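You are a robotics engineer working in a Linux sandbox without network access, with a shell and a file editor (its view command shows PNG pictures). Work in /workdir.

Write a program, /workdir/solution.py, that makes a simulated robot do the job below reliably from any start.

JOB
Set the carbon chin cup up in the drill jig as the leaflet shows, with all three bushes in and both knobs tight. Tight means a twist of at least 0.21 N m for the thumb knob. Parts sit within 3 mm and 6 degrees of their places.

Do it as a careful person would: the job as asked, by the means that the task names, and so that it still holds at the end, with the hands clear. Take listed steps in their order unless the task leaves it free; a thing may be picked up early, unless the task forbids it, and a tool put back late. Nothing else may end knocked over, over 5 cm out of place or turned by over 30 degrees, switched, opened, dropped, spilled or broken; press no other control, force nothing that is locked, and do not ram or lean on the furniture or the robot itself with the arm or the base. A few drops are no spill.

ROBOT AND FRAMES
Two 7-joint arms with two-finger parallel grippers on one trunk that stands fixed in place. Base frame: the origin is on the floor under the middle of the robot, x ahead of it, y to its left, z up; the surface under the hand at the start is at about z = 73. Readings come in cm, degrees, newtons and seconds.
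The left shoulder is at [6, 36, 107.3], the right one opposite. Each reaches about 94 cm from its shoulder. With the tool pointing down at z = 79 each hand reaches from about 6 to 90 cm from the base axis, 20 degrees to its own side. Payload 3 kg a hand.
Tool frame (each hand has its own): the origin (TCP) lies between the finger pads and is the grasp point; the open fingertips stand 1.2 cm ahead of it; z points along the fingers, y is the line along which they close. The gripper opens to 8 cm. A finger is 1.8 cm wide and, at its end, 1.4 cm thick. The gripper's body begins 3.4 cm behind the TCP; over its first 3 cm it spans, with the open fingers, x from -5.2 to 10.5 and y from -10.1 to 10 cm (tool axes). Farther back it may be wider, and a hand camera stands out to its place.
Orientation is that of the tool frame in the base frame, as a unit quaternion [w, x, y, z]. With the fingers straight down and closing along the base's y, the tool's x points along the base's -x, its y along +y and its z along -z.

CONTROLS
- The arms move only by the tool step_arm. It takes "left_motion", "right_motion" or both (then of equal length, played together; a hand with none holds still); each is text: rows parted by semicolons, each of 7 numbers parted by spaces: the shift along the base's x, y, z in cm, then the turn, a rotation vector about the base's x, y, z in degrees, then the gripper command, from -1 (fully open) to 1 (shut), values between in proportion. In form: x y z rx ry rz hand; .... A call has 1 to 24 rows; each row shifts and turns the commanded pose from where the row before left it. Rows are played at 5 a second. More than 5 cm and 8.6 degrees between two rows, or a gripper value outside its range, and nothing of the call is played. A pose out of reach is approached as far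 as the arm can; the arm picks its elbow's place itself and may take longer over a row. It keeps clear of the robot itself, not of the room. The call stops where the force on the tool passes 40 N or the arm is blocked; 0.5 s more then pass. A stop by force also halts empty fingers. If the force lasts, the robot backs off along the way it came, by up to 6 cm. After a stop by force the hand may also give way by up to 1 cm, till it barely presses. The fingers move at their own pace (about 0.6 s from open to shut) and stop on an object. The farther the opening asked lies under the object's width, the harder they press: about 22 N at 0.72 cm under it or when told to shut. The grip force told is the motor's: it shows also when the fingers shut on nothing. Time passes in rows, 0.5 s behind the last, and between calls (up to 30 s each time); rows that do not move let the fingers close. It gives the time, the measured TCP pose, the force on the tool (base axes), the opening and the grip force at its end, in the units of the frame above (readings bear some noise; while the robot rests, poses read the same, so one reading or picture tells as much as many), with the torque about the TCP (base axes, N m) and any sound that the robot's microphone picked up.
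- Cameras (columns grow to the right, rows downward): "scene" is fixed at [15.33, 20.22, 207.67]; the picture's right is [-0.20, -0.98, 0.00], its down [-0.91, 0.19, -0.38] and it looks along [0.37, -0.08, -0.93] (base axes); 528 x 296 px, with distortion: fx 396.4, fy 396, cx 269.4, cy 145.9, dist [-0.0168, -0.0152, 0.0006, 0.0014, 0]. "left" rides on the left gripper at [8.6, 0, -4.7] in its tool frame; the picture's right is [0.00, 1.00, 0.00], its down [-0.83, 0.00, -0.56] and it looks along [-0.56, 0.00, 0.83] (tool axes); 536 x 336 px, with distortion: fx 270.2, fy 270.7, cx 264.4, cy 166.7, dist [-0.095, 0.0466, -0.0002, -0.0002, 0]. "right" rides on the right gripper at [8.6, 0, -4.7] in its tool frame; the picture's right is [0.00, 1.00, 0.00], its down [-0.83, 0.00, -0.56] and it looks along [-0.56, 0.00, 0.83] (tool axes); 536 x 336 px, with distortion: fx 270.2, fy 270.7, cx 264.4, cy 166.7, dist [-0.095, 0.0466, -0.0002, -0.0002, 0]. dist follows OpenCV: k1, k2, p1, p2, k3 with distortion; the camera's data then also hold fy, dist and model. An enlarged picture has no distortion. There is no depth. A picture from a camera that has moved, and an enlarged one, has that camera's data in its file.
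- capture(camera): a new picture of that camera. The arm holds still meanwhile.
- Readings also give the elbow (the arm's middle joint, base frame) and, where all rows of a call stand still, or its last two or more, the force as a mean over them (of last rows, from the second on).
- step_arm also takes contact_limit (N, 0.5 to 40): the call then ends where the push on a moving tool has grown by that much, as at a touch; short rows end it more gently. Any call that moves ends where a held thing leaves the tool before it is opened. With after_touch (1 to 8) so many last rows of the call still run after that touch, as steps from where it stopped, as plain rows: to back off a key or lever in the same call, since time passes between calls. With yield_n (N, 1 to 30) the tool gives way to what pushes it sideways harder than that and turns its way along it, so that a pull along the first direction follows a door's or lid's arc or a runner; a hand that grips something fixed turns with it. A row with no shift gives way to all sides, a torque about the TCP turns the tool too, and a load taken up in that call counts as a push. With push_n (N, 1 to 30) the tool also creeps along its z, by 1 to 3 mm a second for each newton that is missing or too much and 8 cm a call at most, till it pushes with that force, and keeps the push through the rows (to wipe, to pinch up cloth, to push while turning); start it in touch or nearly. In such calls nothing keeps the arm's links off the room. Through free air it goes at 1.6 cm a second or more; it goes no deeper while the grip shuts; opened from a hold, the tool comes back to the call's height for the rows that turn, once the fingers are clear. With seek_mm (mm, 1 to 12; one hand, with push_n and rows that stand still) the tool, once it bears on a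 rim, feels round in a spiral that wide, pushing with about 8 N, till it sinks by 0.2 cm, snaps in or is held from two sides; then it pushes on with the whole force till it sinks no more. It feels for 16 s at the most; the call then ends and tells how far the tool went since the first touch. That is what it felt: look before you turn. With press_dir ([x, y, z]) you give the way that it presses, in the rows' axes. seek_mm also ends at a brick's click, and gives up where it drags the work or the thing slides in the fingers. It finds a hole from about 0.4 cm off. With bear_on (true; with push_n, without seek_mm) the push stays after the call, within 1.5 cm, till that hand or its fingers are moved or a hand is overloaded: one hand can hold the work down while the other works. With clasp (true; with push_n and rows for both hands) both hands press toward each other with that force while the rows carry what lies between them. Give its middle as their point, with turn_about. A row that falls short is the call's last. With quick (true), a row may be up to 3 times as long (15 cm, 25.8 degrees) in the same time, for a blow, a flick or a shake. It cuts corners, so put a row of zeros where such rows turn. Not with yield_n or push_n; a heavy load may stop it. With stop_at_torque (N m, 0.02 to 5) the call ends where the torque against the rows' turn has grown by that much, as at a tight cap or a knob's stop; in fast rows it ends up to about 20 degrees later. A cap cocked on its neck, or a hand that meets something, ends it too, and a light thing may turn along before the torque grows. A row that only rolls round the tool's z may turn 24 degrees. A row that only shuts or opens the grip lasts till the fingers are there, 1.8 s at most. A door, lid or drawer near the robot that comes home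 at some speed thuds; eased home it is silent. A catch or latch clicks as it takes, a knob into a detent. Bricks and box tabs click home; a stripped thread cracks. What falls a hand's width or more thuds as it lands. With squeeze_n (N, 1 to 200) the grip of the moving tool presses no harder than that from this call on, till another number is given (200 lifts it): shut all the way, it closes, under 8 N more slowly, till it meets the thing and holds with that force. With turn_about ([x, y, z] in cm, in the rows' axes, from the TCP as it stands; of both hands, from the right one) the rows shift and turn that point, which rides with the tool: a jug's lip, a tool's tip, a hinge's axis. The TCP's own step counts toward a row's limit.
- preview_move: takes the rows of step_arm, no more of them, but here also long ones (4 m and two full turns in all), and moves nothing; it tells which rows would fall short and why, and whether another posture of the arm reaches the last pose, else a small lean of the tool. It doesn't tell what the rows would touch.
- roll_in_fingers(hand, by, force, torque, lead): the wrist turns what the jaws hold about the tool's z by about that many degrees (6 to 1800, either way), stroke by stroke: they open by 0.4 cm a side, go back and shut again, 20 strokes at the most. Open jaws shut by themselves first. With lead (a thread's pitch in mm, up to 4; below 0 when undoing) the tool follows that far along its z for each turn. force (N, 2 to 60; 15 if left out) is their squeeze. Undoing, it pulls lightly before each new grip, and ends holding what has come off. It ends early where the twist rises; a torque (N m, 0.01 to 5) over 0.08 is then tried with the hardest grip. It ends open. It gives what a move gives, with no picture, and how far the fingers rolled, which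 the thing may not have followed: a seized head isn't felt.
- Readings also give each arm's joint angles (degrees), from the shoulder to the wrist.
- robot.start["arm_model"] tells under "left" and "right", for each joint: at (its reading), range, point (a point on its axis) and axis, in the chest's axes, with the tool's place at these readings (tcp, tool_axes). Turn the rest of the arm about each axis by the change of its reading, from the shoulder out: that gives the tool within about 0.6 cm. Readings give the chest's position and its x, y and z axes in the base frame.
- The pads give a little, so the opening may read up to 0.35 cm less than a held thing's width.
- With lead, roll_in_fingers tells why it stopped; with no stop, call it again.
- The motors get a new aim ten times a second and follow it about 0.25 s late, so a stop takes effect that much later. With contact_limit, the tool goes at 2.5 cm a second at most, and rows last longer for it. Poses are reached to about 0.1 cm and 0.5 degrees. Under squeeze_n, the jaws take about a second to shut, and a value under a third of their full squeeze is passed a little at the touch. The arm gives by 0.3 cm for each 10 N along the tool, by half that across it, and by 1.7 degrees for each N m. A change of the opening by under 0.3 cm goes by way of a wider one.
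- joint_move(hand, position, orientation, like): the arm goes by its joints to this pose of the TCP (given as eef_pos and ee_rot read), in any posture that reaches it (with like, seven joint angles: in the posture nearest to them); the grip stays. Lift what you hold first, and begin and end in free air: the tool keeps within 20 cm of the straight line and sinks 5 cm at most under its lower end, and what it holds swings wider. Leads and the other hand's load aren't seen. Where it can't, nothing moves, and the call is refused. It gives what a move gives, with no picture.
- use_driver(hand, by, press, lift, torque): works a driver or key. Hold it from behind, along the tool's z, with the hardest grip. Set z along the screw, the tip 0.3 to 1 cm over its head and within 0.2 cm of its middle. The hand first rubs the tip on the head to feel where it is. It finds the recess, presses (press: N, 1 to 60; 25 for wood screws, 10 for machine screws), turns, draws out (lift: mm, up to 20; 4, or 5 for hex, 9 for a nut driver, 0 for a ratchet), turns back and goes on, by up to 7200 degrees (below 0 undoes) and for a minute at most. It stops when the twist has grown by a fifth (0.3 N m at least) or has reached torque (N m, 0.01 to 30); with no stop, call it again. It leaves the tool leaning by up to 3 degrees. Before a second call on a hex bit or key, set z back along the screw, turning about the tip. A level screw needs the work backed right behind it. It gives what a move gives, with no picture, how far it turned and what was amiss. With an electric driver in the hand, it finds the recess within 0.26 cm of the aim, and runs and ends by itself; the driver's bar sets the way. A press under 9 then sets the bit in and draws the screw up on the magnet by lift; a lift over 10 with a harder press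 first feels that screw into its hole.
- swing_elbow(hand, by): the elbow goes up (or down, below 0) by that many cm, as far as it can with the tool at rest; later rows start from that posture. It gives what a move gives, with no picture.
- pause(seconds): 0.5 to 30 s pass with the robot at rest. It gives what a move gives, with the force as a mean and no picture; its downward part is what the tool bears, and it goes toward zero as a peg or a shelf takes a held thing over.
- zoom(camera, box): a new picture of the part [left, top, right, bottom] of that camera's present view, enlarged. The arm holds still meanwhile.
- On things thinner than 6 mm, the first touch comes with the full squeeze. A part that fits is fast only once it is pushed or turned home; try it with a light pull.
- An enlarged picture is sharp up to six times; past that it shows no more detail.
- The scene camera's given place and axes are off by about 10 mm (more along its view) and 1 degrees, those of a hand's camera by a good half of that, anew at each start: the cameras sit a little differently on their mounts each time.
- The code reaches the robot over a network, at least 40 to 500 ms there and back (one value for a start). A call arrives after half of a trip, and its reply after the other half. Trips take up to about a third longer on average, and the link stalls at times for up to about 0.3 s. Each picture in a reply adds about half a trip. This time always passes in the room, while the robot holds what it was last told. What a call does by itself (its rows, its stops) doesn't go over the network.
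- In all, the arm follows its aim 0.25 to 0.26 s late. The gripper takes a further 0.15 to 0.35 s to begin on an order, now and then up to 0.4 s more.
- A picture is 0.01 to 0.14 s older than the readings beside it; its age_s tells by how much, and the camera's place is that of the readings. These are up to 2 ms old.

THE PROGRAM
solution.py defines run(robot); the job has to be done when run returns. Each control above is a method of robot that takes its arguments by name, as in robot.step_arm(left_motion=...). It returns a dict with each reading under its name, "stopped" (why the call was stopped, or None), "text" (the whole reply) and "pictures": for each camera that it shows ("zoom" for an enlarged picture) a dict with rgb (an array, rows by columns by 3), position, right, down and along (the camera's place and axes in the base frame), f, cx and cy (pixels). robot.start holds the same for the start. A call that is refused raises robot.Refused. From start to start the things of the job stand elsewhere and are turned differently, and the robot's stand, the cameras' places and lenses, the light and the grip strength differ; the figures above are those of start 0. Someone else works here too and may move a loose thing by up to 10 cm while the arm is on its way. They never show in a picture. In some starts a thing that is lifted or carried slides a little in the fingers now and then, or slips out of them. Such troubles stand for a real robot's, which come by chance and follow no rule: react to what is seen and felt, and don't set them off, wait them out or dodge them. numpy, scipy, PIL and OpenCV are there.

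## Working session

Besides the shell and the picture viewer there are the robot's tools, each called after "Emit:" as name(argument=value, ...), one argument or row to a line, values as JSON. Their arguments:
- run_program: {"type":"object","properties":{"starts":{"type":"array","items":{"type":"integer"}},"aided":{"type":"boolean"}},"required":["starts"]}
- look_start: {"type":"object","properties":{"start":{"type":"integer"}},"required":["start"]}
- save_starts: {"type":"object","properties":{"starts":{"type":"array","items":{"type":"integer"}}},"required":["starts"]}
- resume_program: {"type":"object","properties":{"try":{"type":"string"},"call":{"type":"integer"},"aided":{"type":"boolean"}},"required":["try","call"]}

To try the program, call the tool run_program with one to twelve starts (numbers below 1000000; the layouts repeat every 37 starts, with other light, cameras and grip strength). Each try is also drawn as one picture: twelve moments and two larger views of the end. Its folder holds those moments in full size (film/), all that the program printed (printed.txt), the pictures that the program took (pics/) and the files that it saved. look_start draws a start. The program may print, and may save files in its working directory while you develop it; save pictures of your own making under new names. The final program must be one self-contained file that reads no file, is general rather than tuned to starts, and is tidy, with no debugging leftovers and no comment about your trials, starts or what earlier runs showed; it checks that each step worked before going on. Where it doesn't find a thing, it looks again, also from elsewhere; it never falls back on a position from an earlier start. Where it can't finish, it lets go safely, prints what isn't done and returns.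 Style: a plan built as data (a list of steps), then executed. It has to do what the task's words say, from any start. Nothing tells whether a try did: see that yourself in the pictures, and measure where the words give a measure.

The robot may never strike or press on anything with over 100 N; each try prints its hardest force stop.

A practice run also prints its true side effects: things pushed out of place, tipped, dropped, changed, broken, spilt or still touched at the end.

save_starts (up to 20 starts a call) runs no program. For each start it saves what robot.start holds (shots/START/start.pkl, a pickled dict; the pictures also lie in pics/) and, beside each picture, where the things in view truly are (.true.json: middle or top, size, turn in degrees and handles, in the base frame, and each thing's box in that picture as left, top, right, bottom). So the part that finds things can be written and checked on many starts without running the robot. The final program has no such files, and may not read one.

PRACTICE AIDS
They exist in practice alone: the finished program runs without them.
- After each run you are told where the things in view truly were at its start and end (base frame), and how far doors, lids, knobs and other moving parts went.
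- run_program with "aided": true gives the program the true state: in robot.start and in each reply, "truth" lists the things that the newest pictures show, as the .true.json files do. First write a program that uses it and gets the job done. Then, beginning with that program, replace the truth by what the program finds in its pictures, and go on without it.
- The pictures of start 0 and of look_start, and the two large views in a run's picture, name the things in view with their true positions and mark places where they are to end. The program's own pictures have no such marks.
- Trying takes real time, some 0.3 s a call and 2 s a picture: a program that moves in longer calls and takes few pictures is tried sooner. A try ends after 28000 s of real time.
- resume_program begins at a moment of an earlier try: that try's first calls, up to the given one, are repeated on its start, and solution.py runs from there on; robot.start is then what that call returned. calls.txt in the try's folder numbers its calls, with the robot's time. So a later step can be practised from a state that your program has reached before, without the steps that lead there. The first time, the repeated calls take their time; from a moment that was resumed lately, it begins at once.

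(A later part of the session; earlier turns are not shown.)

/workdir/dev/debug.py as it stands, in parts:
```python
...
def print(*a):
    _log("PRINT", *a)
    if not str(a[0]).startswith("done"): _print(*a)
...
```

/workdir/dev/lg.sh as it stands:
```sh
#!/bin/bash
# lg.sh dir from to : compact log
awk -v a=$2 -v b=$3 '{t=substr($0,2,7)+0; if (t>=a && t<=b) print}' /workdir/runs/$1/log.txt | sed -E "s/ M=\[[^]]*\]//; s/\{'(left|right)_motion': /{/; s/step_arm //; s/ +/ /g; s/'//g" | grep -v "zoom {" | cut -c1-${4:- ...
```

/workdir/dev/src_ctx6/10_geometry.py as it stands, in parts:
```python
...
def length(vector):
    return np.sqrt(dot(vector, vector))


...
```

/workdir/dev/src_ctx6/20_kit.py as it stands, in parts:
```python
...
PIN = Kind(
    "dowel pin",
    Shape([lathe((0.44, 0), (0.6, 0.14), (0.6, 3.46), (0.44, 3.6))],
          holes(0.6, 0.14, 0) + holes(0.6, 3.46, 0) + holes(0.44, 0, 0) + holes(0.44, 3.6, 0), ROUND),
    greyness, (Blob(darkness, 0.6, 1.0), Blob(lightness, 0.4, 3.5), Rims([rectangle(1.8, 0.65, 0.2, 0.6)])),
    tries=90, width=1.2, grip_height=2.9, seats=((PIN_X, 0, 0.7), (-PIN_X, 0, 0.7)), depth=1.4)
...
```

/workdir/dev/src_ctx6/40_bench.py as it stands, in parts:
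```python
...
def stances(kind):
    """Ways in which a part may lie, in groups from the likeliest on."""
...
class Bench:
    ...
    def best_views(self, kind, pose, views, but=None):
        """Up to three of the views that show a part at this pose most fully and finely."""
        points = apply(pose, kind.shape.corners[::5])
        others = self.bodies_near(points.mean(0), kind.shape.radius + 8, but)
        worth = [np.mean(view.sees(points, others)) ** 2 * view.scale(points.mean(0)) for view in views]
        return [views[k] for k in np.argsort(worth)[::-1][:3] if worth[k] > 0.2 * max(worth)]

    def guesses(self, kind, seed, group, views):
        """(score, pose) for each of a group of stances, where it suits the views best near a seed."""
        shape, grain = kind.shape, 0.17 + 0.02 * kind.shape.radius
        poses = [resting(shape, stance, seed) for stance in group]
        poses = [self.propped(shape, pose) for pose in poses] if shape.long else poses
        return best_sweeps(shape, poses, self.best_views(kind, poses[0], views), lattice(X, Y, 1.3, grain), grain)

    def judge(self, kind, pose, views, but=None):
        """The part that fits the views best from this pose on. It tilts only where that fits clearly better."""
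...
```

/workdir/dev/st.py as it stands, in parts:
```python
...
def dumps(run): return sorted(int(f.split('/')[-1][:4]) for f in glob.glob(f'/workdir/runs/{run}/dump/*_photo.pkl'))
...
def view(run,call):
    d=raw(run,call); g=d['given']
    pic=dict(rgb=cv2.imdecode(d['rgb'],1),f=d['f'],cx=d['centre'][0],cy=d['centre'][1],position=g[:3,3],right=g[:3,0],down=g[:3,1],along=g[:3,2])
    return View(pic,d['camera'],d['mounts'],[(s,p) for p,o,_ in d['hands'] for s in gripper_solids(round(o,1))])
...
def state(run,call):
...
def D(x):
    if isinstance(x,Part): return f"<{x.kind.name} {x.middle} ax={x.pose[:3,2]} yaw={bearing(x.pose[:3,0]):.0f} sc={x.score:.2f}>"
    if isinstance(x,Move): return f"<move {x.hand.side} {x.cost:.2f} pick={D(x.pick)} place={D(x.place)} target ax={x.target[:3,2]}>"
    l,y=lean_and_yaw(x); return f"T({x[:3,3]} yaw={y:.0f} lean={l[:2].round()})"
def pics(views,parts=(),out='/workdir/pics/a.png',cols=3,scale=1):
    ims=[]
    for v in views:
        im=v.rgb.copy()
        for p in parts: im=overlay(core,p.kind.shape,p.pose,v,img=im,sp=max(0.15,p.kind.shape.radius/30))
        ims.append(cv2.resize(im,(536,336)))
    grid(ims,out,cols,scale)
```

```bash
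cd /workdir; dev/lg.sh 020_start13 240 700 200 | grep -v "^\[.*\]  *\. {" | cut -c1-220 | head -150
```

```text
[ 240.4 # 120] pic 4 put
[ 240.4 # 120] < put_down <dowel pin mid=[59.25 3.47 76.53] tilt=2 yaw=-60 sc=0.72 err=[-0.05 0.07 0.03] ttilt=0 tyaw=56.0> cpu=2.7
[ 240.4 # 120] sits True <dowel pin mid=[59.25 3.47 76.53] tilt=2 yaw=-60 sc=0.72 err=[-0.05 0.07 0.03] ttilt=0 tyaw=56.0> miss=0.12 1.9
[ 240.4 # 120] PRINT done: left dowel pin into the base
[ 240.4 # 120] > seat dowel pin P([59.29 -9.42 74.69] yaw=89.9 tilt=0)
[ 240.4 # 120] > loose_part dowel pin P([59.29 -9.42 74.69] yaw=89.9 tilt=0)
[ 240.4 # 120] < loose_part <dowel pin mid=[ 50.59 -15.89 75.75] tilt=0 yaw=-0 sc=0.61 err=[-0.01 0.01 -0.05] ttilt=0 tyaw=-26.0> cpu=0.0
[ 240.4 # 120] > inspect <dowel pin mid=[ 50.59 -15.89 75.75] tilt=0 yaw=-0 sc=0.61 err=[-0.01 0.01 -0.05] ttilt=0 tyaw=-26.0> [right, left]
[ 240.4 # 120] > travel left T([ 54. 42.98 100. ] yaw=0 lean=[ 0. -0.])
[ 247.8 # 122] > travel right T([ 51.35 -18.72 87.38] yaw=105 lean=[2. 0.])
[ 252.4 # 125] > travel right T([ 48.52 -17.96 87.38] yaw=45 lean=[ 1. -1.])
[ 257.0 # 127] < search [<dowel pin mid=[ 50.59 -15.95 75.8 ] tilt=0 yaw=-0 sc=0.69 err=[-0.01 -0.05 -0. ] ttilt=0 tyaw=-26.0>] cpu=0.8
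[ 257.0 # 127] pic 5 inspect
[ 257.0 # 127] < inspect <dowel pin mid=[ 50.59 -15.95 75.8 ] tilt=0 yaw=-0 sc=0.69 err=[-0.01 -0.05 -0. ] ttilt=0 tyaw=-26.0> cpu=1.7
[ 257.0 # 127] sits False <dowel pin mid=[ 50.59 -15.95 75.8 ] tilt=0 yaw=-0 sc=0.69 err=[-0.01 -0.05 -0. ] ttilt=0 tyaw=-26.0> miss=10.90 0.2
[ 257.0 # 128] > pick_up <dowel pin mid=[ 50.59 -15.95 75.8 ] tilt=0 yaw=-0 sc=0.69 err=[-0.01 -0.05 -0. ] ttilt=0 tyaw=-26.0> <move right cost=0.69 pick=T([ 50.63 -15.92 77.45] yaw=30 lean=[-3. 4.]) 
[ 257.0 # 128] > travel right T([ 50.62 -15.91 83.45] yaw=30 lean=[-3. 4.])
[ 273.6 # 135] ! pick_up: the dowel pin left the fingers
[ 273.6 # 135] ! seat: the dowel pin left the fingers
[ 273.6 # 135] PRINT right dowel pin into the base: the dowel pin left the fingers
[ 273.6 # 135] > recover
[ 273.6 # 135] > let_go right
[ 279.3 # 138] > look_around [ 50.64 -15.88 80.4 ]
[ 279.3 # 139] > travel right T([ 45.31 -25.11 97.76] yaw=60 lean=[ 2. -1.])
[ 284.0 # 142] > travel right T([ 55.97 -25.11 97.76] yaw=120 lean=[2. 1.])
[ 288.7 # 145] > travel right T([ 39.98 -15.88 97.76] yaw=0 lean=[ 0. -2.])
[ 294.9 # 147] < search [] cpu=7.8
[ 294.9 # 147] found <green form mid=[71.01 11.96 76.05] tilt=0 yaw=70 sc=0.83 err=[ 0.01 -0.04 -0.05] ttilt=0 tyaw=-110.0>
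[ 294.9 # 147] found <red bush mid=[ 46.4 -42.86 74.2 ] tilt=0 yaw=-0 sc=0.63 err=[-0. -0.06 -0. ] ttilt=0 tyaw=-39.0>
[ 294.9 # 147] found <red bush mid=[78.31 -9.63 73.92] tilt=90 yaw=0 sc=0.54 err=[-0.09 -0.03 0.02] ttilt=90 tyaw=-90.0>
[ 294.9 # 147] found <yellow bush mid=[ 67.05 -33.35 75.23] tilt=0 yaw=0 sc=0.66 err=[ 0.05 -0.05 0.03] ttilt=0 tyaw=109.0>
[ 294.9 # 147] found <thumb knob mid=[ 57.91 -23.93 75.05] tilt=0 yaw=9 sc=0.76 err=[ 0.01 -0.03 -0.05] ttilt=0 tyaw=29.0>
[ 294.9 # 147] found <thumb knob mid=[ 64.82 -23.63 75.05] tilt=0 yaw=7 sc=0.75 err=[ 0.02 -0.03 -0.05] ttilt=0 tyaw=134.0>
[ 294.9 # 147] found <drill template mid=[ 78.16 -33.61 74.36] tilt=8 yaw=110 sc=0.64 err=[ 0.06 -0.01 -0.04] ttilt=8 tyaw=-70.0>
[ 294.9 # 147] found <chin cup mid=[47.48 3.47 75.4 ] tilt=2 yaw=144 sc=0.86 err=[-0.02 -0.03 -0.1 ] ttilt=0 tyaw=144.0>
[ 294.9 # 147] > seat dowel pin P([59.29 -9.42 74.69] yaw=89.9 tilt=0)
[ 294.9 # 147] > loose_part dowel pin P([59.29 -9.42 74.69] yaw=89.9 tilt=0)
[ 294.9 # 147] > survey False
[ 294.9 # 148] > travel right T([59.31 3.58 96.99] yaw=90 lean=[ 0. -0.])
[ 309.6 # 151] > travel right T([59.29 -9.42 96.99] yaw=90 lean=[ 0. -0.])
[ 313.3 # 154] > travel right T([ 59.27 -22.42 96.99] yaw=90 lean=[ 0. -0.])
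[ 316.9 # 157] > travel right T([ 59.25 -35.42 96.99] yaw=90 lean=[ 0. -0.])
[ 320.6 # 160] > travel right T([ 59.22 -48.42 96.99] yaw=90 lean=[ 0. -0.])
[ 324.2 # 162] > travel right T([ 54. -58. 100.] yaw=0 lean=[ 0. -0.])
[ 329.4 # 164] > travel left T([59.29 -9.62 96.99] yaw=-90 lean=[ 0. -0.])
[ 334.7 # 167] > travel left T([59.31 3.38 96.99] yaw=-90 lean=[ 0. -0.])
[ 338.3 # 170] > travel left T([59.33 16.38 96.99] yaw=-90 lean=[ 0. -0.])
[ 343.0 # 174] > travel left T([59.36 29.38 96.99] yaw=-90 lean=[ 0. -0.])
[ 346.7 # 177] > travel left T([59.38 42.38 96.99] yaw=-90 lean=[ 0. -0.])
[ 350.3 # 179] < search [<green form mid=[71. 11.96 76.06] tilt=0 yaw=70 sc=0.85 err=[-0. -0.04 -0.04] ttilt=0 tyaw=-110.0>] cpu=6.2
[ 350.3 # 179] < search [<red bush mid=[ 46.38 -42.82 74.18] tilt=0 yaw=-0 sc=0.66 err=[-0.02 -0.02 -0.02] ttilt=0 tyaw=-39.0>, <red bush mid=[78.36 -9.63 73.9 ] tilt=90 yaw=0 sc=0.56 err=[-0.04 -0.03
[ 350.3 # 179] < search [<yellow bush mid=[ 67.06 -33.32 75.21] tilt=0 yaw=-0 sc=0.67 err=[ 0.06 -0.02 0.01] ttilt=0 tyaw=109.0>] cpu=3.3
[ 350.3 # 179] < search [<thumb knob mid=[ 64.83 -23.62 75.05] tilt=0 yaw=8 sc=0.76 err=[ 0.03 -0.02 -0.05] ttilt=0 tyaw=134.0>, <thumb knob mid=[ 57.92 -23.92 75.05] tilt=0 yaw=9 sc=0.75 err=[ 0.02 -
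[ 350.3 # 179] < search [<drill template mid=[ 78.18 -33.63 74.35] tilt=8 yaw=110 sc=0.66 err=[ 0.08 -0.03 -0.05] ttilt=8 tyaw=-70.0>] cpu=4.6
[ 350.3 # 179] < search [<chin cup mid=[47.48 3.48 75.39] tilt=1 yaw=143 sc=0.86 err=[-0.02 -0.02 -0.11] ttilt=0 tyaw=144.0>, <chin cup mid=[ 51.79 -31.49 76.59] tilt=6 yaw=98 sc=0.36 err=[ 4.29 -34.9
[ 350.3 # 179] < search [<dowel pin mid=[59.38 2.98 77.8 ] tilt=7 yaw=0 sc=0.37 err=[ 0.08 -0.42 1.3 ] ttilt=0 tyaw=56.0>] cpu=5.7
[ 350.3 # 179] found <dowel pin mid=[59.25 3.47 76.53] tilt=2 yaw=-60 sc=0.72 err=[-0.05 0.07 0.03] ttilt=0 tyaw=56.0>
[ 350.3 # 179] found <green form mid=[71. 11.96 76.06] tilt=0 yaw=70 sc=0.85 err=[-0. -0.04 -0.04] ttilt=0 tyaw=-110.0>
[ 350.3 # 179] found <red bush mid=[ 46.38 -42.82 74.18] tilt=0 yaw=-0 sc=0.66 err=[-0.02 -0.02 -0.02] ttilt=0 tyaw=-39.0>
[ 350.3 # 179] found <red bush mid=[78.36 -9.63 73.9 ] tilt=90 yaw=0 sc=0.56 err=[-0.04 -0.03 -0. ] ttilt=90 tyaw=-90.0>
[ 350.3 # 179] found <yellow bush mid=[ 67.06 -33.32 75.21] tilt=0 yaw=-0 sc=0.67 err=[ 0.06 -0.02 0.01] ttilt=0 tyaw=109.0>
[ 350.3 # 179] found <thumb knob mid=[ 64.83 -23.62 75.05] tilt=0 yaw=8 sc=0.76 err=[ 0.03 -0.02 -0.05] ttilt=0 tyaw=134.0>
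[ 350.3 # 179] found <thumb knob mid=[ 57.92 -23.92 75.05] tilt=0 yaw=9 sc=0.75 err=[ 0.02 -0.02 -0.05] ttilt=0 tyaw=29.0>
[ 350.3 # 179] found <drill template mid=[ 78.18 -33.63 74.35] tilt=8 yaw=110 sc=0.66 err=[ 0.08 -0.03 -0.05] ttilt=8 tyaw=-70.0>
[ 350.3 # 179] found <chin cup mid=[47.48 3.48 75.39] tilt=1 yaw=143 sc=0.86 err=[-0.02 -0.02 -0.11] ttilt=0 tyaw=144.0>
[ 350.3 # 179] found <dowel pin mid=[59.38 2.98 77.8 ] tilt=7 yaw=0 sc=0.37 err=[ 0.08 -0.42 1.3 ] ttilt=0 tyaw=56.0>
[ 350.3 # 179] < loose_part <dowel pin mid=[59.38 2.98 77.8 ] tilt=7 yaw=0 sc=0.37 err=[ 0.08 -0.42 1.3 ] ttilt=0 tyaw=56.0> cpu=52.8
[ 350.3 # 179] > inspect <dowel pin mid=[59.38 2.98 77.8 ] tilt=7 yaw=0 sc=0.37 err=[ 0.08 -0.42 1.3 ] ttilt=0 tyaw=56.0> [right, left]
[ 350.3 # 179] > travel left T([ 54. 42.98 100. ] yaw=0 lean=[ 0. -0.])
[ 385.4 # 181] > travel right T([58.62 0.15 89.42] yaw=75 lean=[ 2. -0.])
[ 391.6 # 184] > travel right T([61.45 0.91 89.42] yaw=135 lean=[1. 1.])
[ 396.3 # 186] < search [] cpu=1.1
[ 396.3 # 186] > look_around [59.38 2.98 77.8 ]
[ 396.3 # 186] > travel right T([ 54. -58. 100.] yaw=0 lean=[ 0. -0.])
[ 405.6 # 189] > travel left T([68.61 8.31 97.76] yaw=-150 lean=[-1. 2.])
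[ 412.3 # 192] > travel left T([51.84 10.52 97.76] yaw=-45 lean=[-1. -1.])
[ 418.1 # 195] > travel left T([53.78 1.48 99.48] yaw=15 lean=[-3. 10.])
[ 422.9 # 197] < search [<dowel pin mid=[ 50.91 -17.69 74.55] tilt=90 yaw=-75 sc=0.41 err=[ 0.01 0.11 -0.05] ttilt=90 tyaw=14.0>] cpu=9.7
[ 422.9 # 197] found <green form mid=[71. 11.96 76.06] tilt=0 yaw=70 sc=0.85 err=[-0. -0.04 -0.04] ttilt=0 tyaw=-110.0>
[ 422.9 # 197] found <red bush mid=[ 46.38 -42.82 74.18] tilt=0 yaw=-0 sc=0.66 err=[-0.02 -0.02 -0.02] ttilt=0 tyaw=-39.0>
[ 422.9 # 197] found <red bush mid=[78.36 -9.63 73.9 ] tilt=90 yaw=0 sc=0.56 err=[-0.04 -0.03 -0. ] ttilt=90 tyaw=-90.0>
[ 422.9 # 197] found <yellow bush mid=[ 67.06 -33.32 75.21] tilt=0 yaw=-0 sc=0.67 err=[ 0.06 -0.02 0.01] ttilt=0 tyaw=109.0>
[ 422.9 # 197] found <thumb knob mid=[ 64.83 -23.62 75.05] tilt=0 yaw=8 sc=0.76 err=[ 0.03 -0.02 -0.05] ttilt=0 tyaw=134.0>
[ 422.9 # 197] found <thumb knob mid=[ 57.92 -23.92 75.05] tilt=0 yaw=9 sc=0.75 err=[ 0.02 -0.02 -0.05] ttilt=0 tyaw=29.0>
[ 422.9 # 197] found <drill template mid=[ 78.18 -33.63 74.35] tilt=8 yaw=110 sc=0.66 err=[ 0.08 -0.03 -0.05] ttilt=8 tyaw=-70.0>
[ 422.9 # 197] found <chin cup mid=[47.48 3.48 75.39] tilt=1 yaw=143 sc=0.86 err=[-0.02 -0.02 -0.11] ttilt=0 tyaw=144.0>
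[ 422.9 # 197] found <dowel pin mid=[ 50.91 -17.69 74.55] tilt=90 yaw=-75 sc=0.41 err=[ 0.01 0.11 -0.05] ttilt=90 tyaw=14.0>
[ 422.9 # 197] ! inspect: the dowel pin is not where it was seen
[ 422.9 # 197] ! seat: the dowel pin is not where it was seen
[ 422.9 # 197] PRINT right dowel pin into the base: the dowel pin is not where it was seen
[ 422.9 # 197] > recover
[ 422.9 # 197] > seat dowel pin P([59.29 -9.42 74.69] yaw=89.9 tilt=0)
[ 422.9 # 197] > loose_part dowel pin P([59.29 -9.42 74.69] yaw=89.9 tilt=0)
[ 422.9 # 197] < loose_part <dowel pin mid=[ 50.91 -17.69 74.55] tilt=90 yaw=-75 sc=0.41 err=[ 0.01 0.11 -0.05] ttilt=90 tyaw=14.0> cpu=0.0
[ 422.9 # 197] > inspect <dowel pin mid=[ 50.91 -17.69 74.55] tilt=90 yaw=-75 sc=0.41 err=[ 0.01 0.11 -0.05] ttilt=90 tyaw=14.0> [left, right]
[ 422.9 # 198] > travel left T([ 50.91 -14.77 86.18] yaw=-90 lean=[-2. -0.])
[ 453.5 # 202] > travel left T([ 53.44 -16.23 86.18] yaw=-150 lean=[-1. 2.])
[ 458.1 # 204] < search [<dowel pin mid=[ 50.92 -17.77 74.66] tilt=90 yaw=-74 sc=0.65 err=[0.02 0.03 0.06] ttilt=90 tyaw=14.0>] cpu=1.3
[ 458.1 # 204] pic 6 inspect
[ 458.1 # 204] < inspect <dowel pin mid=[ 50.92 -17.77 74.66] tilt=90 yaw=-74 sc=0.65 err=[0.02 0.03 0.06] ttilt=90 tyaw=14.0> cpu=2.1
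[ 458.1 # 204] sits False <dowel pin mid=[ 50.92 -17.77 74.66] tilt=90 yaw=-74 sc=0.65 err=[0.02 0.03 0.06] ttilt=90 tyaw=14.0> miss=11.96 90.2
[ 458.1 # 204] > travel left T([ 54. 42.98 100. ] yaw=0 lean=[ 0. -0.])
[ 482.4 # 207] > pick_up <dowel pin mid=[ 50.92 -17.77 74.66] tilt=90 yaw=-74 sc=0.65 err=[0.02 0.03 0.06] ttilt=90 tyaw=14.0> <move right cost=17.34 pick=T([ 50.64 -16.71 75.75] yaw=-75 lean=[24. 6.]
[ 482.4 # 207] > travel right T([ 50.64 -16.71 81.75] yaw=-75 lean=[24. 6.])
[ 490.0 # 210] ! pick_up: the dowel pin has moved
[ 490.0 # 210] ! seat: the dowel pin has moved
[ 490.0 # 210] PRINT right dowel pin into the base: the dowel pin has moved
[ 490.0 # 210] > recover
[ 490.0 # 210] > seat dowel pin P([59.29 -9.42 74.69] yaw=89.9 tilt=0)
[ 490.0 # 210] > loose_part dowel pin P([59.29 -9.42 74.69] yaw=89.9 tilt=0)
[ 490.0 # 210] < loose_part <dowel pin mid=[ 50.92 -17.77 74.66] tilt=90 yaw=-74 sc=0.65 err=[ 2.32 -5.37 0.06] ttilt=90 tyaw=15.0> cpu=0.0
[ 490.0 # 210] > inspect <dowel pin mid=[ 50.92 -17.77 74.66] tilt=90 yaw=-74 sc=0.65 err=[ 2.32 -5.37 0.06] ttilt=90 tyaw=15.0> [right, left]
[ 490.0 # 211] > travel right T([ 52.99 -19.84 86.29] yaw=135 lean=[1. 1.])
[ 514.3 # 215] > travel right T([ 48.84 -19.84 86.29] yaw=45 lean=[ 1. -1.])
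[ 519.7 # 217] < search [] cpu=0.5
[ 519.7 # 217] > look_around [ 50.92 -17.77 74.66]
[ 519.7 # 218] > travel right T([ 45.59 -26.99 97.76] yaw=60 lean=[ 2. -1.])
[ 524.8 # 221] > travel right T([ 56.24 -26.99 97.76] yaw=120 lean=[2. 1.])
[ 529.5 # 224] > travel right T([ 40.26 -17.77 97.76] yaw=0 lean=[ 0. -2.])
[ 535.7 # 226] < search [<dowel pin mid=[ 48.5 -12.55 74.52] tilt=90 yaw=-75 sc=0.43 err=[-0.1 -0.15 -0.08] ttilt=90 tyaw=15.0>] cpu=8.2
[ 535.7 # 226] found <green form mid=[71. 11.96 76.06] tilt=0 yaw=70 sc=0.85 err=[-0. -0.04 -0.04] ttilt=0 tyaw=-110.0>
[ 535.7 # 226] found <red bush mid=[ 46.38 -42.82 74.18] tilt=0 yaw=-0 sc=0.66 err=[-0.02 -0.02 -0.02] ttilt=0 tyaw=-39.0>
[ 535.7 # 226] found <red bush mid=[78.36 -9.63 73.9 ] tilt=90 yaw=0 sc=0.56 err=[-0.04 -0.03 -0. ] ttilt=90 tyaw=-90.0>
[ 535.7 # 226] found <yellow bush mid=[ 67.06 -33.32 75.21] tilt=0 yaw=-0 sc=0.67 err=[ 0.06 -0.02 0.01] ttilt=0 tyaw=109.0>
[ 535.7 # 226] found <thumb knob mid=[ 64.83 -23.62 75.05] tilt=0 yaw=8 sc=0.76 err=[ 0.03 -0.02 -0.05] ttilt=0 tyaw=134.0>
[ 535.7 # 226] found <thumb knob mid=[ 57.92 -23.92 75.05] tilt=0 yaw=9 sc=0.75 err=[ 0.02 -0.02 -0.05] ttilt=0 tyaw=29.0>
[ 535.7 # 226] found <drill template mid=[ 78.18 -33.63 74.35] tilt=8 yaw=110 sc=0.66 err=[ 0.08 -0.03 -0.05] ttilt=8 tyaw=-70.0>
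[ 535.7 # 226] found <chin cup mid=[47.48 3.48 75.39] tilt=1 yaw=143 sc=0.86 err=[-0.02 -0.02 -0.11] ttilt=0 tyaw=144.0>
[ 535.7 # 226] found <dowel pin mid=[ 48.5 -12.55 74.52] tilt=90 yaw=-75 sc=0.43 err=[-0.1 -0.15 -0.08] ttilt=90 tyaw=15.0>
[ 535.7 # 226] ! inspect: the dowel pin is not where it was seen
[ 535.7 # 226] ! seat: the dowel pin is not where it was seen
[ 535.7 # 226] PRINT right dowel pin into the base: the dowel pin is not where it was seen
[ 535.7 # 226] > recover
[ 535.7 # 226] > seat dowel pin P([59.29 -9.42 74.69] yaw=89.9 tilt=0)
[ 535.7 # 226] > loose_part dowel pin P([59.29 -9.42 74.69] yaw=89.9 tilt=0)
[ 535.7 # 226] < loose_part <dowel pin mid=[ 48.5 -12.55 74.52] tilt=90 yaw=-75 sc=0.43 err=[-0.1 -0.15 -0.08] ttilt=90 tyaw=15.0> cpu=0.0
[ 535.7 # 226] > inspect <dowel pin mid=[ 48.5 -12.55 74.52] tilt=90 yaw=-75 sc=0.43 err=[-0.1 -0.15 -0.08] ttilt=90 tyaw=15.0> [left, right]
[ 535.7 # 226] > travel right T([ 54. -58. 100.] yaw=0 lean=[ 0. -0.])
[ 556.9 # 228] > travel left T([47.74 -9.72 86.14] yaw=-75 lean=[-2. -0.])
[ 563.3 # 231] > travel left T([ 50.57 -10.48 86.14] yaw=-135 lean=[-1. 1.])
[ 568.0 # 233] < search [<dowel pin mid=[ 48.67 -12.39 74.62] tilt=90 yaw=105 sc=0.55 err=[0.07 0.01 0.02] ttilt=90 tyaw=15.0>] cpu=1.0
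[ 568.0 # 233] pic 7 inspect
[ 568.0 # 233] < inspect <dowel pin mid=[ 48.67 -12.39 74.62] tilt=90 yaw=105 sc=0.55 err=[0.07 0.01 0.02] ttilt=90 tyaw=15.0> cpu=2.2
[ 568.0 # 233] sits False <dowel pin mid=[ 48.67 -12.39 74.62] tilt=90 yaw=105 sc=0.55 err=[0.07 0.01 0.02] ttilt=90 tyaw=15.0> miss=11.18 89.9
[ 568.0 # 233] > travel left T([ 54. 42.98 100. ] yaw=0 lean=[ 0. -0.])
[ 585.8 # 236] > pick_up <dowel pin mid=[ 48.67 -12.39 74.62] tilt=90 yaw=105 sc=0.55 err=[0.07 0.01 0.02] ttilt=90 tyaw=15.0> <move right cost=11.12 pick=T([ 48.28 -10.96 75.65] yaw=105 lean=[-43. -1
[ 585.8 # 236] > travel right T([ 48.28 -10.96 81.65] yaw=105 lean=[-43. -12.])
[ 605.5 # 244] > put_down <move right cost=11.12 pick=T([ 48.28 -10.96 75.65] yaw=105 lean=[-43. -12.]) place=T([71.54 -9.97 77.42] yaw=105 lean=[36. 10.])> 0
[ 605.5 # 244] > travel right T([71.54 -9.97 80.42] yaw=105 lean=[36. 10.])
[ 611.4 # 245] > station_watcher right dowel pin P([71.3 -9.25 77.01] yaw=105.0 tilt=8)
```

```bash
cd /workdir; cat dev/t_srch.py; dev/py - <<'E'
import sys; sys.path.insert(0,'dev')
from st import *
ds=[c for c in dumps('020_start13') if 138<c<=147]; print(ds)
vs=[view('020_start13',c) for c in ds]
pics(vs,cols=3)
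E
```

```text
from st import *
def redo(run,a,b,kind,drop=True):
    C=[c for c in dumps(run) if a<c<=b]; V=[view(run,c) for c in C]; rig=state(run,C[-1]); bench=rig.bench
    t=[t for t in rig.truth if 'leaflet' in t['name']][0]
    bench.leaflet=[(LEAFLET.solids[0],placed(turn((t['yaw']+180)*Z),np.array([0,-9.8,13.25]),np.array(t['centre'])))]
    bench.parts=[p for p in bench.parts if p.seated or p.kind is not kind]
    free=[s for s in bench.seats(kind) if not bench.occupant(kind,s)]
    core.LIKELY=0.2
    f=bench.search(kind,bench.seeds(kind,V),V,free); core.LIKELY=LIKELY
    print(run,a,b,len(V),[t['centre'] for t in rig.truth if TN.get(t['name']) is kind]); [print('    ',D(p)) for p in f]
if __name__=='__main__':
    redo('018_start13',55,86,RED_BUSH)
    redo('018_start13',329,338,RED_BUSH)
    redo('018_start13',379,388,RED_BUSH)
    redo('018_start13',405,440,RED_BUSH)
    redo('018_start3',55,83,CUP)
    redo('018_start3',197,204,CUP)
    redo('018_start3',204,213,CUP)
[141, 144, 147]
```

View /workdir/pics/a.png

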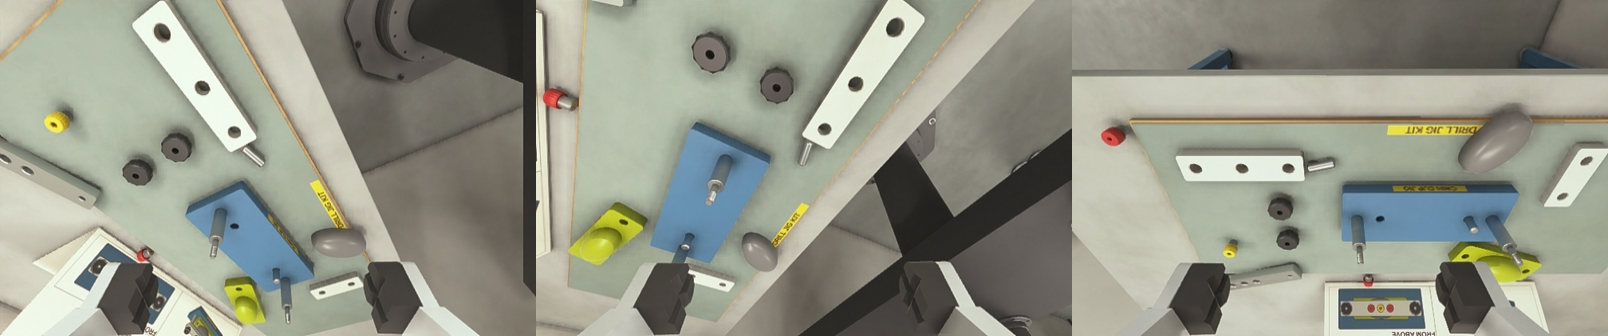

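```bash
cd /workdir; dev/py - <<'E'
import sys; sys.path.insert(0,'dev')
from st import *
run='020_start13'
ds=[141,144,147]
vs=[view(run,c) for c in ds]
rig=state(run,147); b=rig.bench
seeds=b.seeds(PIN,vs)
T=np.array([50.9,-17.8,74.6])
print(len(seeds),[(k,s) for k,s in enumerate(seeds) if length((s-T)[:2])<2.5])
for k,s in enumerate(seeds):
    if length((s-T)[:2])<2.5:
        for g in stances(PIN):
            for sc,p in b.guesses(PIN,s,g,vs)[:2]:
                print(k,'%.2f'%sc,D(b.judge(PIN,p,b.best_views(PIN,p,vs))))
G=sorted([g[0] for s in seeds[:30] for g in b.guesses(PIN,s,stances(PIN)[1],vs)[:2]],reverse=True); print(np.round(G[:12],2))
E
```

```text
932 [(8, array([ 51.28, -17.76,  73.99])), (14, array([ 50.27, -19.51,  73.99])), (15, array([ 50.27, -19.51,  75.39])), (29, array([ 52.02, -19.26,  73.99])), (30, array([ 52.02, -19.26,  75.39])), (54, array([ 49.27, -18.76,  73.99])), (55, array([ 49.27, -18.76,  75.39])), (67, array([ 51.02, -19.76,  73.99])), (68, array([ 51.02, -19.76,  75.39])), (69, array([ 50.27, -20.01,  73.99])), (70, array([ 50.27, -20.01,  75.39])), (95, array([ 49.78, -17.26,  73.99])), (207, array([ 48.78, -16.51,  73.99])), (241, array([ 51.53, -17.01,  73.99])), (329, array([ 52.02, -19.76,  73.99])), (330, array([ 52.02, -19.76,  75.39])), (596, array([ 51.53, -16.26,  73.99])), (697, array([ 53.27, -18.26,  73.99]))]
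8 0.08 <dowel pin [ 52.22 -18.15  76.27] ax=[0.18 0.05 0.98] yaw=-0 sc=0.13>
8 0.43 <dowel pin [ 51.15 -17.81  74.78] ax=[-0.26  0.97  0.  ] yaw=105 sc=0.36>
8 0.39 <dowel pin [ 50.99 -17.74  74.44] ax=[-0.5   0.87 -0.  ] yaw=-60 sc=0.29>
14 0.09 <dowel pin [ 50.79 -19.18  75.8 ] ax=[-0. -0.  1.] yaw=-0 sc=0.11>
14 0.30 <dowel pin [ 50.72 -18.29  74.6 ] ax=[-0.26  0.97  0.  ] yaw=105 sc=0.00>
14 0.30 <dowel pin [ 50.84 -20.56  74.56] ax=[ 1. -0. -0.] yaw=176 sc=0.00>
15 0.11 <dowel pin [ 49.43 -20.61  77.18] ax=[ 0. -0.  1.] yaw=-0 sc=0.13>
15 0.29 <dowel pin [ 50.15 -18.22  75.55] ax=[-0.26  0.97 -0.  ] yaw=-75 sc=0.28>
15 0.29 <dowel pin [ 50.11 -18.28  75.76] ax=[ 0.26  0.97 -0.  ] yaw=-105 sc=0.18>
29 0.12 <dowel pin [ 52.54 -18.97  75.79] ax=[-0. -0.  1.] yaw=0 sc=0.07>
29 0.32 <dowel pin [ 51.34 -18.13  74.58] ax=[-0.11  0.99  0.04] yaw=95 sc=0.27>
29 0.27 <dowel pin [ 51.49 -18.02  74.35] ax=[-0.26  0.97  0.  ] yaw=105 sc=0.32>
30 0.15 <dowel pin [ 51.97 -19.53  77.19] ax=[ 0. -0.  1.] yaw=-0 sc=0.13>
30 0.26 <dowel pin [ 51.41 -18.29  75.8 ] ax=[ 0.14  0.99 -0.06] yaw=-101 sc=0.19>
30 0.25 <dowel pin [ 51.15 -18.24  75.78] ax=[ 0.  1. -0.] yaw=-90 sc=0.21>
54 0.08 <dowel pin [ 49.07 -18.84  75.74] ax=[-0.  0.  1.] yaw=0 sc=0.08>
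54 0.37 <dowel pin [ 50.53 -17.85  74.21] ax=[-0.09  0.98  0.18] yaw=93 sc=0.37>
54 0.35 <dowel pin [ 50.63 -18.07  74.6 ] ax=[-0.22  0.97  0.04] yaw=104 sc=0.42>
55 0.11 <dowel pin [ 48.7  -19.14  77.25] ax=[0.08 0.11 0.99] yaw=-0 sc=0.15>
55 0.31 <dowel pin [ 50.15 -18.19  75.58] ax=[-0.26  0.97 -0.  ] yaw=-75 sc=0.29>
55 0.31 <dowel pin [ 50.39 -18.18  75.75] ax=[0. 1. 0.] yaw=90 sc=0.25>
67 0.09 <dowel pin [ 52.19 -19.34  75.79] ax=[0. 0. 1.] yaw=-0 sc=0.08>
67 0.32 <dowel pin [ 50.98 -20.76  74.78] ax=[ 1. -0.  0.] yaw=-0 sc=0.00>
67 0.22 <dowel pin [ 50.94 -21.    74.7 ] ax=[-0.97  0.26  0.  ] yaw=165 sc=0.00>
68 0.15 <dowel pin [ 52.06 -19.51  77.17] ax=[-0.  0.  1.] yaw=0 sc=0.14>
68 0.26 <dowel pin [ 50.81 -20.71  75.34] ax=[ 1.  0. -0.] yaw=180 sc=0.47>
68 0.23 <dowel pin [ 50.91 -18.37  75.51] ax=[-0.26  0.97 -0.  ] yaw=-75 sc=0.31>
69 0.07 <dowel pin [ 49.23 -20.66  75.55] ax=[0.12 0.16 0.98] yaw=-1 sc=0.00>
69 0.37 <dowel pin [ 50.73 -21.06  74.48] ax=[-0.68  0.73 -0.06] yaw=-46 sc=0.00>
69 0.36 <dowel pin [ 51.27 -20.85  74.69] ax=[ 0.99 -0.05  0.09] yaw=-2 sc=0.00>
70 0.11 <dowel pin [ 49.41 -20.62  77.18] ax=[ 0. -0.  1.] yaw=0 sc=0.13>
70 0.27 <dowel pin [ 50.77 -20.69  75.33] ax=[ 1.  0. -0.] yaw=180 sc=0.46>
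70 0.21 <dowel pin [ 50.78 -20.7   75.34] ax=[-1.    0.03 -0.06] yaw=-10 sc=0.46>
95 0.04 <dowel pin [ 48.81 -16.57  75.8 ] ax=[ 0. -0.  1.] yaw=0 sc=0.06>
95 0.40 <dowel pin [ 50.61 -17.97  74.56] ax=[-0.22  0.97  0.04] yaw=103 sc=0.42>
95 0.37 <dowel pin [ 51.07 -17.81  74.42] ax=[-0.5   0.87 -0.  ] yaw=-60 sc=0.30>
207 0.04 <dowel pin [ 48.61 -16.54  75.79] ax=[ 0. -0.  1.] yaw=-0 sc=0.06>
207 0.15 <dowel pin [ 49.63 -17.65  74.53] ax=[ 0.5   0.87 -0.  ] yaw=-120 sc=0.16>
207 0.13 <dowel pin [ 49.01 -17.61  74.45] ax=[-0.26  0.97  0.  ] yaw=105 sc=0.12>
241 0.07 <dowel pin [ 52.22 -18.14  76.27] ax=[0.18 0.05 0.98] yaw=-0 sc=0.13>
241 0.40 <dowel pin [ 51.13 -17.78  74.78] ax=[-0.26  0.97  0.  ] yaw=105 sc=0.36>
241 0.39 <dowel pin [ 51.01 -17.77  74.45] ax=[-0.5   0.87 -0.  ] yaw=-60 sc=0.29>
329 0.13 <dowel pin [ 52.56 -19.    75.79] ax=[-0. -0.  1.] yaw=0 sc=0.07>
329 0.34 <dowel pin [ 50.96 -20.75  74.71] ax=[ 1. -0. -0.] yaw=180 sc=0.00>
329 0.22 <dowel pin [ 50.84 -20.91  74.43] ax=[-0.97  0.23 -0.  ] yaw=-19 sc=0.00>
330 0.15 <dowel pin [ 52.01 -19.52  77.18] ax=[-0.  0.  1.] yaw=-0 sc=0.13>
330 0.24 <dowel pin [ 51.53 -18.44  76.07] ax=[ 0.26  0.97 -0.  ] yaw=-105 sc=0.14>
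330 0.22 <dowel pin [ 51.85 -18.42  76.07] ax=[0. 1. 0.] yaw=90 sc=0.13>
596 0.05 <dowel pin [ 52.61 -16.72  75.81] ax=[0. 0. 1.] yaw=0 sc=0.06>
596 0.33 <dowel pin [ 51.12 -17.72  74.75] ax=[-0.26  0.97  0.  ] yaw=105 sc=0.36>
596 0.25 <dowel pin [ 51.14 -17.5   74.47] ax=[-0.5   0.87  0.  ] yaw=120 sc=0.27>
697 0.10 <dowel pin [ 52.55 -18.98  75.79] ax=[-0. -0.  1.] yaw=0 sc=0.07>
697 0.19 <dowel pin [ 51.9  -17.91  74.92] ax=[-0.26  0.97  0.  ] yaw=105 sc=0.20>
697 0.15 <dowel pin [ 51.89 -17.89  74.59] ax=[-0.5   0.87 -0.  ] yaw=-60 sc=0.12>
[0.54 0.47 0.46 0.45 0.44 0.44 0.43 0.43 0.43 0.41 0.39 0.39]
```

```bash
cd /workdir; dev/lg.sh 020_start9 421 452 220 | tail -32; dev/py - <<'E'
import sys; sys.path.insert(0,'dev')
from st import *
run='020_start9'
ds=[c for c in dumps(run) if 212<c<=225]; print(ds)
pics([view(run,c) for c in ds[:3]],cols=3)
E
```

```text
[ 429.6 # 213] . {24} T([53.87 43.12 99.94] yaw=0 lean=[ 0. -0.]) w=8.02 g=0 F=[-0.4 0. -0.1] q=[ 8 -6 -16 136 -2 49 -7] 
[ 429.6 # 214] > travel right T([ 44.72 -25.23 93.04] yaw=105 lean=[2. 0.])
[ 434.2 # 215] . {15} T([ 44.71 -25.2 93.12] yaw=105 lean=[1. 0.]) w=8.00 g=0 F=[-0.1 0.8 0.3] q=[ 15 -11 0 155 3 36 -92] 
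[ 434.2 # 217] > travel right T([ 50.81 -19.14 93.04] yaw=165 lean=[0. 2.])
[ 438.5 # 218] . {13} T([ 50.83 -19.18 93.1 ] yaw=165 lean=[0. 2.]) w=8.00 g=0 F=[ 0.7 -0.2 0.3] q=[ 20 2 0 140 2 40 -146] 
[ 438.5 # 219] < search [<drill template mid=[ 42.45 -16.88 73.57] tilt=0 yaw=90 sc=0.83 err=[-0.05 0.02 -0.03] ttilt=0 tyaw=90.0>] cpu=1.2
[ 438.5 # 219] pic 18 inspect
[ 438.5 # 219] < inspect <drill template mid=[ 42.45 -16.88 73.57] tilt=0 yaw=90 sc=0.83 err=[-0.05 0.02 -0.03] ttilt=0 tyaw=90.0> cpu=2.3
[ 438.5 # 219] sits False <drill template mid=[ 42.45 -16.88 73.57] tilt=0 yaw=90 sc=0.83 err=[-0.05 0.02 -0.03] ttilt=0 tyaw=90.0> miss=23.30 0.4
[ 438.5 # 219] ! seat: there is no way to grip the drill template
[ 438.5 # 219] PRINT template on the posts: there is no way to grip the drill template
[ 438.5 # 219] > recover
[ 438.5 # 219] > seat drill template P([59.31 -2.95 81. ] yaw=89.9 tilt=0)
[ 438.5 # 219] > loose_part drill template P([59.31 -2.95 81. ] yaw=89.9 tilt=0)
[ 438.5 # 219] < loose_part <drill template mid=[ 42.45 -16.88 73.57] tilt=0 yaw=90 sc=0.83 err=[-0.05 0.02 -0.03] ttilt=0 tyaw=90.0> cpu=0.0
[ 438.5 # 219] > inspect <drill template mid=[ 42.45 -16.88 73.57] tilt=0 yaw=90 sc=0.83 err=[-0.05 0.02 -0.03] ttilt=0 tyaw=90.0> [right, left]
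[ 438.5 # 220] > travel right T([ 44.68 -25.19 93.01] yaw=105 lean=[2. 0.])
[ 446.9 # 221] . {13} T([ 44.85 -25.06 92.99] yaw=105 lean=[2. 0.]) w=8.00 g=0 F=[0.2 0.5 0.1] q=[ 16 -11 0 155 4 36 -92] 
[ 446.9 # 223] > travel right T([ 50.77 -19.1 93.01] yaw=165 lean=[0. 2.])
[ 451.1 # 224] . {13} T([ 50.83 -19.12 93.06] yaw=165 lean=[0. 2.]) w=8.00 g=0 F=[ 0.6 -0.4 -0.1] q=[ 20 2 0 140 1 40 -146] 
[ 451.1 # 225] < search [<drill template mid=[ 42.45 -16.89 73.57] tilt=0 yaw=90 sc=0.83 err=[-0.05 0.01 -0.03] ttilt=0 tyaw=90.0>] cpu=1.1
[ 451.1 # 225] pic 19 inspect
[ 451.1 # 225] < inspect <drill template mid=[ 42.45 -16.89 73.57] tilt=0 yaw=90 sc=0.83 err=[-0.05 0.01 -0.03] ttilt=0 tyaw=90.0> cpu=1.9
[ 451.1 # 225] sits False <drill template mid=[ 42.45 -16.89 73.57] tilt=0 yaw=90 sc=0.83 err=[-0.05 0.01 -0.03] ttilt=0 tyaw=90.0> miss=23.30 0.5
[ 451.1 # 225] ! seat: there is no way to grip the drill template
[ 451.1 # 225] PRINT template on the posts: there is no way to grip the drill template
[ 451.1 # 225] > recover
[ 451.1 # 225] > seat drill template P([59.31 -2.95 81. ] yaw=89.9 tilt=0)
[ 451.1 # 225] > loose_part drill template P([59.31 -2.95 81. ] yaw=89.9 tilt=0)
[ 451.1 # 225] < loose_part <drill template mid=[ 42.45 -16.89 73.57] tilt=0 yaw=90 sc=0.83 err=[-0.05 0.01 -0.03] ttilt=0 tyaw=90.0> cpu=0.0
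[ 451.1 # 225] > inspect <drill template mid=[ 42.45 -16.89 73.57] tilt=0 yaw=90 sc=0.83 err=[-0.05 0.01 -0.03] ttilt=0 tyaw=90.0> [right, left]
[ 451.1 # 226] > travel right T([ 44.68 -25.21 93.02] yaw=105 lean=[2. 0.])
[216, 219, 222, 225]
```

View /workdir/pics/a.png

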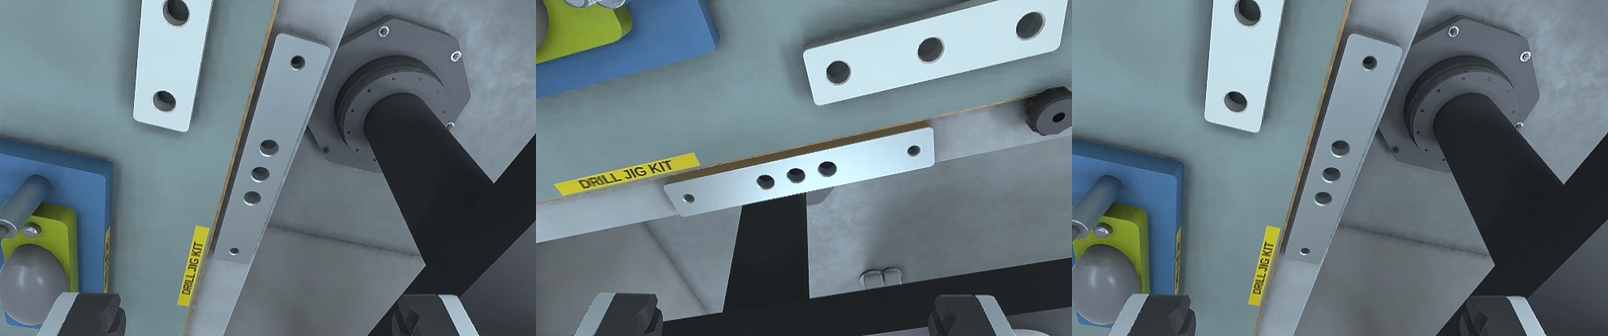

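```bash
cd /workdir; for r in runs/019_* runs/020_*; do echo == $r; grep -E "< (measure_load|put_down) <chin cup|> put_down" $r/log.txt | grep "chin cup" | sed -E 's/ +/ /g' | cut -c1-170; grep "> seat chin cup" $r/log.txt | head -1; done
```

```text
== runs/019_start11
[ 433.5 # 228] < measure_load <chin cup mid=[64.36 7.29 84.74] tilt=2 yaw=90 sc=1.05 err=[-0.04 -0.01 -0.06] ttilt=5 tyaw=-90.0> cpu=0.9
[ 442.3 # 232] < measure_load <chin cup mid=[64.42 6.97 79.28] tilt=1 yaw=91 sc=1.08 err=[ 0.02 -0.03 -0.12] ttilt=3 tyaw=-89.0> cpu=1.0
[ 448.6 # 237] < put_down <chin cup mid=[64.44 6.98 79.19] tilt=0 yaw=90 sc=1.13 err=[ 0.04 -0.02 -0.01] ttilt=0 tyaw=-89.0> cpu=3.2
[  324.0 # 175] > seat chin cup P([64.34  7.   77.69] yaw=90.0 tilt=0)
== runs/019_start13
[ 424.7 # 201] < measure_load <chin cup mid=[59.28 -2.95 84.84] tilt=0 yaw=-89 sc=1.02 err=[-0.02 -0.05 0.04] ttilt=4 tyaw=90.0> cpu=0.9
[ 434.5 # 205] < measure_load <chin cup mid=[59.37 -3. 79.38] tilt=0 yaw=-90 sc=1.08 err=[-0.03 -0. -0.02] ttilt=4 tyaw=89.0> cpu=1.0
[ 442.6 # 210] < put_down <chin cup mid=[59.33 -2.98 79.24] tilt=0 yaw=-91 sc=1.18 err=[0.03 0.02 0.04] ttilt=0 tyaw=89.0> cpu=3.1
[  369.0 # 178] > seat chin cup P([59.3  -3.02 77.7 ] yaw=89.9 tilt=0)
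== runs/019_start3
[ 387.9 # 189] < measure_load <chin cup mid=[69.28 7.11 84.83] tilt=1 yaw=-94 sc=1.02 err=[0.08 0.01 0.03] ttilt=5 tyaw=-94.0> cpu=0.9
[ 397.2 # 193] < measure_load <chin cup mid=[69.36 7.11 79.42] tilt=1 yaw=-90 sc=1.03 err=[0.06 0.01 0.02] ttilt=5 tyaw=-90.0> cpu=0.8
[ 404.1 # 198] < put_down <chin cup mid=[69.29 7.07 79.27] tilt=0 yaw=-90 sc=1.18 err=[-0.01 -0.03 0.07] ttilt=0 tyaw=-90.0> cpu=3.2
[  341.9 # 169] > seat chin cup P([69.32  7.04 77.75] yaw=90.0 tilt=0)
== runs/019_start4
[ 403.8 # 195] < measure_load <chin cup mid=[64.25 -2.91 84.93] tilt=1 yaw=90 sc=0.97 err=[0.05 0.09 0.03] ttilt=7 tyaw=89.0> cpu=0.8
[ 413.4 # 199] < measure_load <chin cup mid=[64.32 -2.98 79.55] tilt=1 yaw=90 sc=0.99 err=[0.12 0.02 0.05] ttilt=7 tyaw=89.0> cpu=1.0
[ 420.8 # 204] < put_down <chin cup mid=[64.36 -3. 79.26] tilt=0 yaw=90 sc=1.14 err=[-0.04 0.1 0.06] ttilt=0 tyaw=90.0> cpu=3.1
[  360.6 # 175] > seat chin cup P([64.28 -2.92 77.74] yaw=90.0 tilt=0)
== runs/020_start1
[ 687.0 # 352] < measure_load <chin cup mid=[64.22 -3.11 85.12] tilt=0 yaw=-90 sc=1.03 err=[ 0.02 -0.01 0.02] ttilt=3 tyaw=90.0> cpu=1.7
[ 696.6 # 356] < measure_load <chin cup mid=[64.24 -3.12 79.33] tilt=0 yaw=-90 sc=1.06 err=[ 0.04 -0.02 0.03] ttilt=2 tyaw=90.0> cpu=1.0
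[ 703.0 # 361] < put_down <chin cup mid=[64.22 -3.14 79.25] tilt=0 yaw=-90 sc=1.15 err=[ 0.02 -0.04 0.05] ttilt=0 tyaw=90.0> cpu=4.3
[  642.6 # 332] > seat chin cup P([64.26 -3.06 77.73] yaw=90.0 tilt=0)
== runs/020_start13
[ 813.5 # 340] < measure_load <chin cup mid=[59.33 -3.02 85.08] tilt=0 yaw=-89 sc=1.03 err=[ 0.03 -0.02 -0.02] ttilt=3 tyaw=90.0> cpu=1.0
[ 823.6 # 344] < measure_load <chin cup mid=[59.45 -2.94 79.33] tilt=0 yaw=-91 sc=1.15 err=[-0.05 -0.04 0.03] ttilt=3 tyaw=89.0> cpu=1.1
[ 831.5 # 349] < put_down <chin cup mid=[59.46 -2.93 79.26] tilt=0 yaw=-91 sc=1.17 err=[ 0.06 -0.03 0.06] ttilt=0 tyaw=89.0> cpu=3.6
[  756.1 # 316] > seat chin cup P([59.3  -3.02 77.69] yaw=89.9 tilt=0)
== runs/020_start5
[ 368.4 # 191] < measure_load <chin cup mid=[64.17 11.95 84.97] tilt=1 yaw=-91 sc=0.97 err=[-0.03 -0.05 0.07] ttilt=4 tyaw=-89.0> cpu=1.0
[ 377.5 # 195] < measure_load <chin cup mid=[64.32 11.87 79.35] tilt=1 yaw=-90 sc=1.04 err=[ 0.02 -0.03 0.05] ttilt=3 tyaw=-89.0> cpu=1.0
[ 383.9 # 200] < put_down <chin cup mid=[64.28 11.89 79.26] tilt=0 yaw=-90 sc=1.08 err=[-0.02 -0.01 0.06] ttilt=0 tyaw=-89.0> cpu=3.5
[  326.7 # 171] > seat chin cup P([64.27 11.98 77.66] yaw=89.7 tilt=0)
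== runs/020_start7
[ 393.8 # 222] < measure_load <chin cup mid=[54.35 -3.04 84.77] tilt=0 yaw=-90 sc=1.08 err=[ 0.05 0.06 -0.03] ttilt=0 tyaw=-90.0> cpu=1.2
[ 402.6 # 226] < measure_load <chin cup mid=[54.44 -2.92 79.19] tilt=0 yaw=-90 sc=1.13 err=[ 0.04 -0.02 -0.01] ttilt=0 tyaw=-90.0> cpu=1.0
[ 408.3 # 231] < put_down <chin cup mid=[54.45 -2.94 79.22] tilt=0 yaw=-90 sc=1.17 err=[ 0.05 -0.04 0.02] ttilt=0 tyaw=-90.0> cpu=3.8
[  310.9 # 175] > seat chin cup P([54.37 -2.97 77.67] yaw=90.1 tilt=0)
== runs/020_start8
[ 354.2 # 191] < measure_load <chin cup mid=[69.2 6.97 84.99] tilt=0 yaw=-92 sc=0.93 err=[ 0.1 -0.03 -0.01] ttilt=9 tyaw=-91.0> cpu=0.9
[ 362.5 # 195] < measure_load <chin cup mid=[69.27 7.03 79.61] tilt=1 yaw=-90 sc=0.97 err=[0.07 0.03 0.01] ttilt=8 tyaw=-88.0> cpu=1.0
[ 368.6 # 200] < put_down <chin cup mid=[69.28 7.03 79.23] tilt=0 yaw=-90 sc=1.16 err=[-0.02 0.03 0.03] ttilt=0 tyaw=-89.0> cpu=3.1
[  318.1 # 171] > seat chin cup P([69.29  7.01 77.68] yaw=89.9 tilt=0)
== runs/020_start9
[ 405.2 # 203] < measure_load <chin cup mid=[59.23 -2.96 84.89] tilt=2 yaw=-90 sc=1.10 err=[-0.07 -0.06 0.09] ttilt=1 tyaw=-90.0> cpu=1.2
[ 415.0 # 207] < measure_load <chin cup mid=[59.34 -2.94 79.24] tilt=2 yaw=-90 sc=1.18 err=[-0.06 0.06 0.04] ttilt=1 tyaw=-90.0> cpu=0.9
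[ 421.8 # 212] < put_down <chin cup mid=[59.35 -2.96 79.32] tilt=0 yaw=-90 sc=1.13 err=[-0.05 0.04 0.12] ttilt=0 tyaw=-90.0> cpu=3.4
[  361.3 # 183] > seat chin cup P([59.31 -2.95 77.7 ] yaw=89.9 tilt=0)
```

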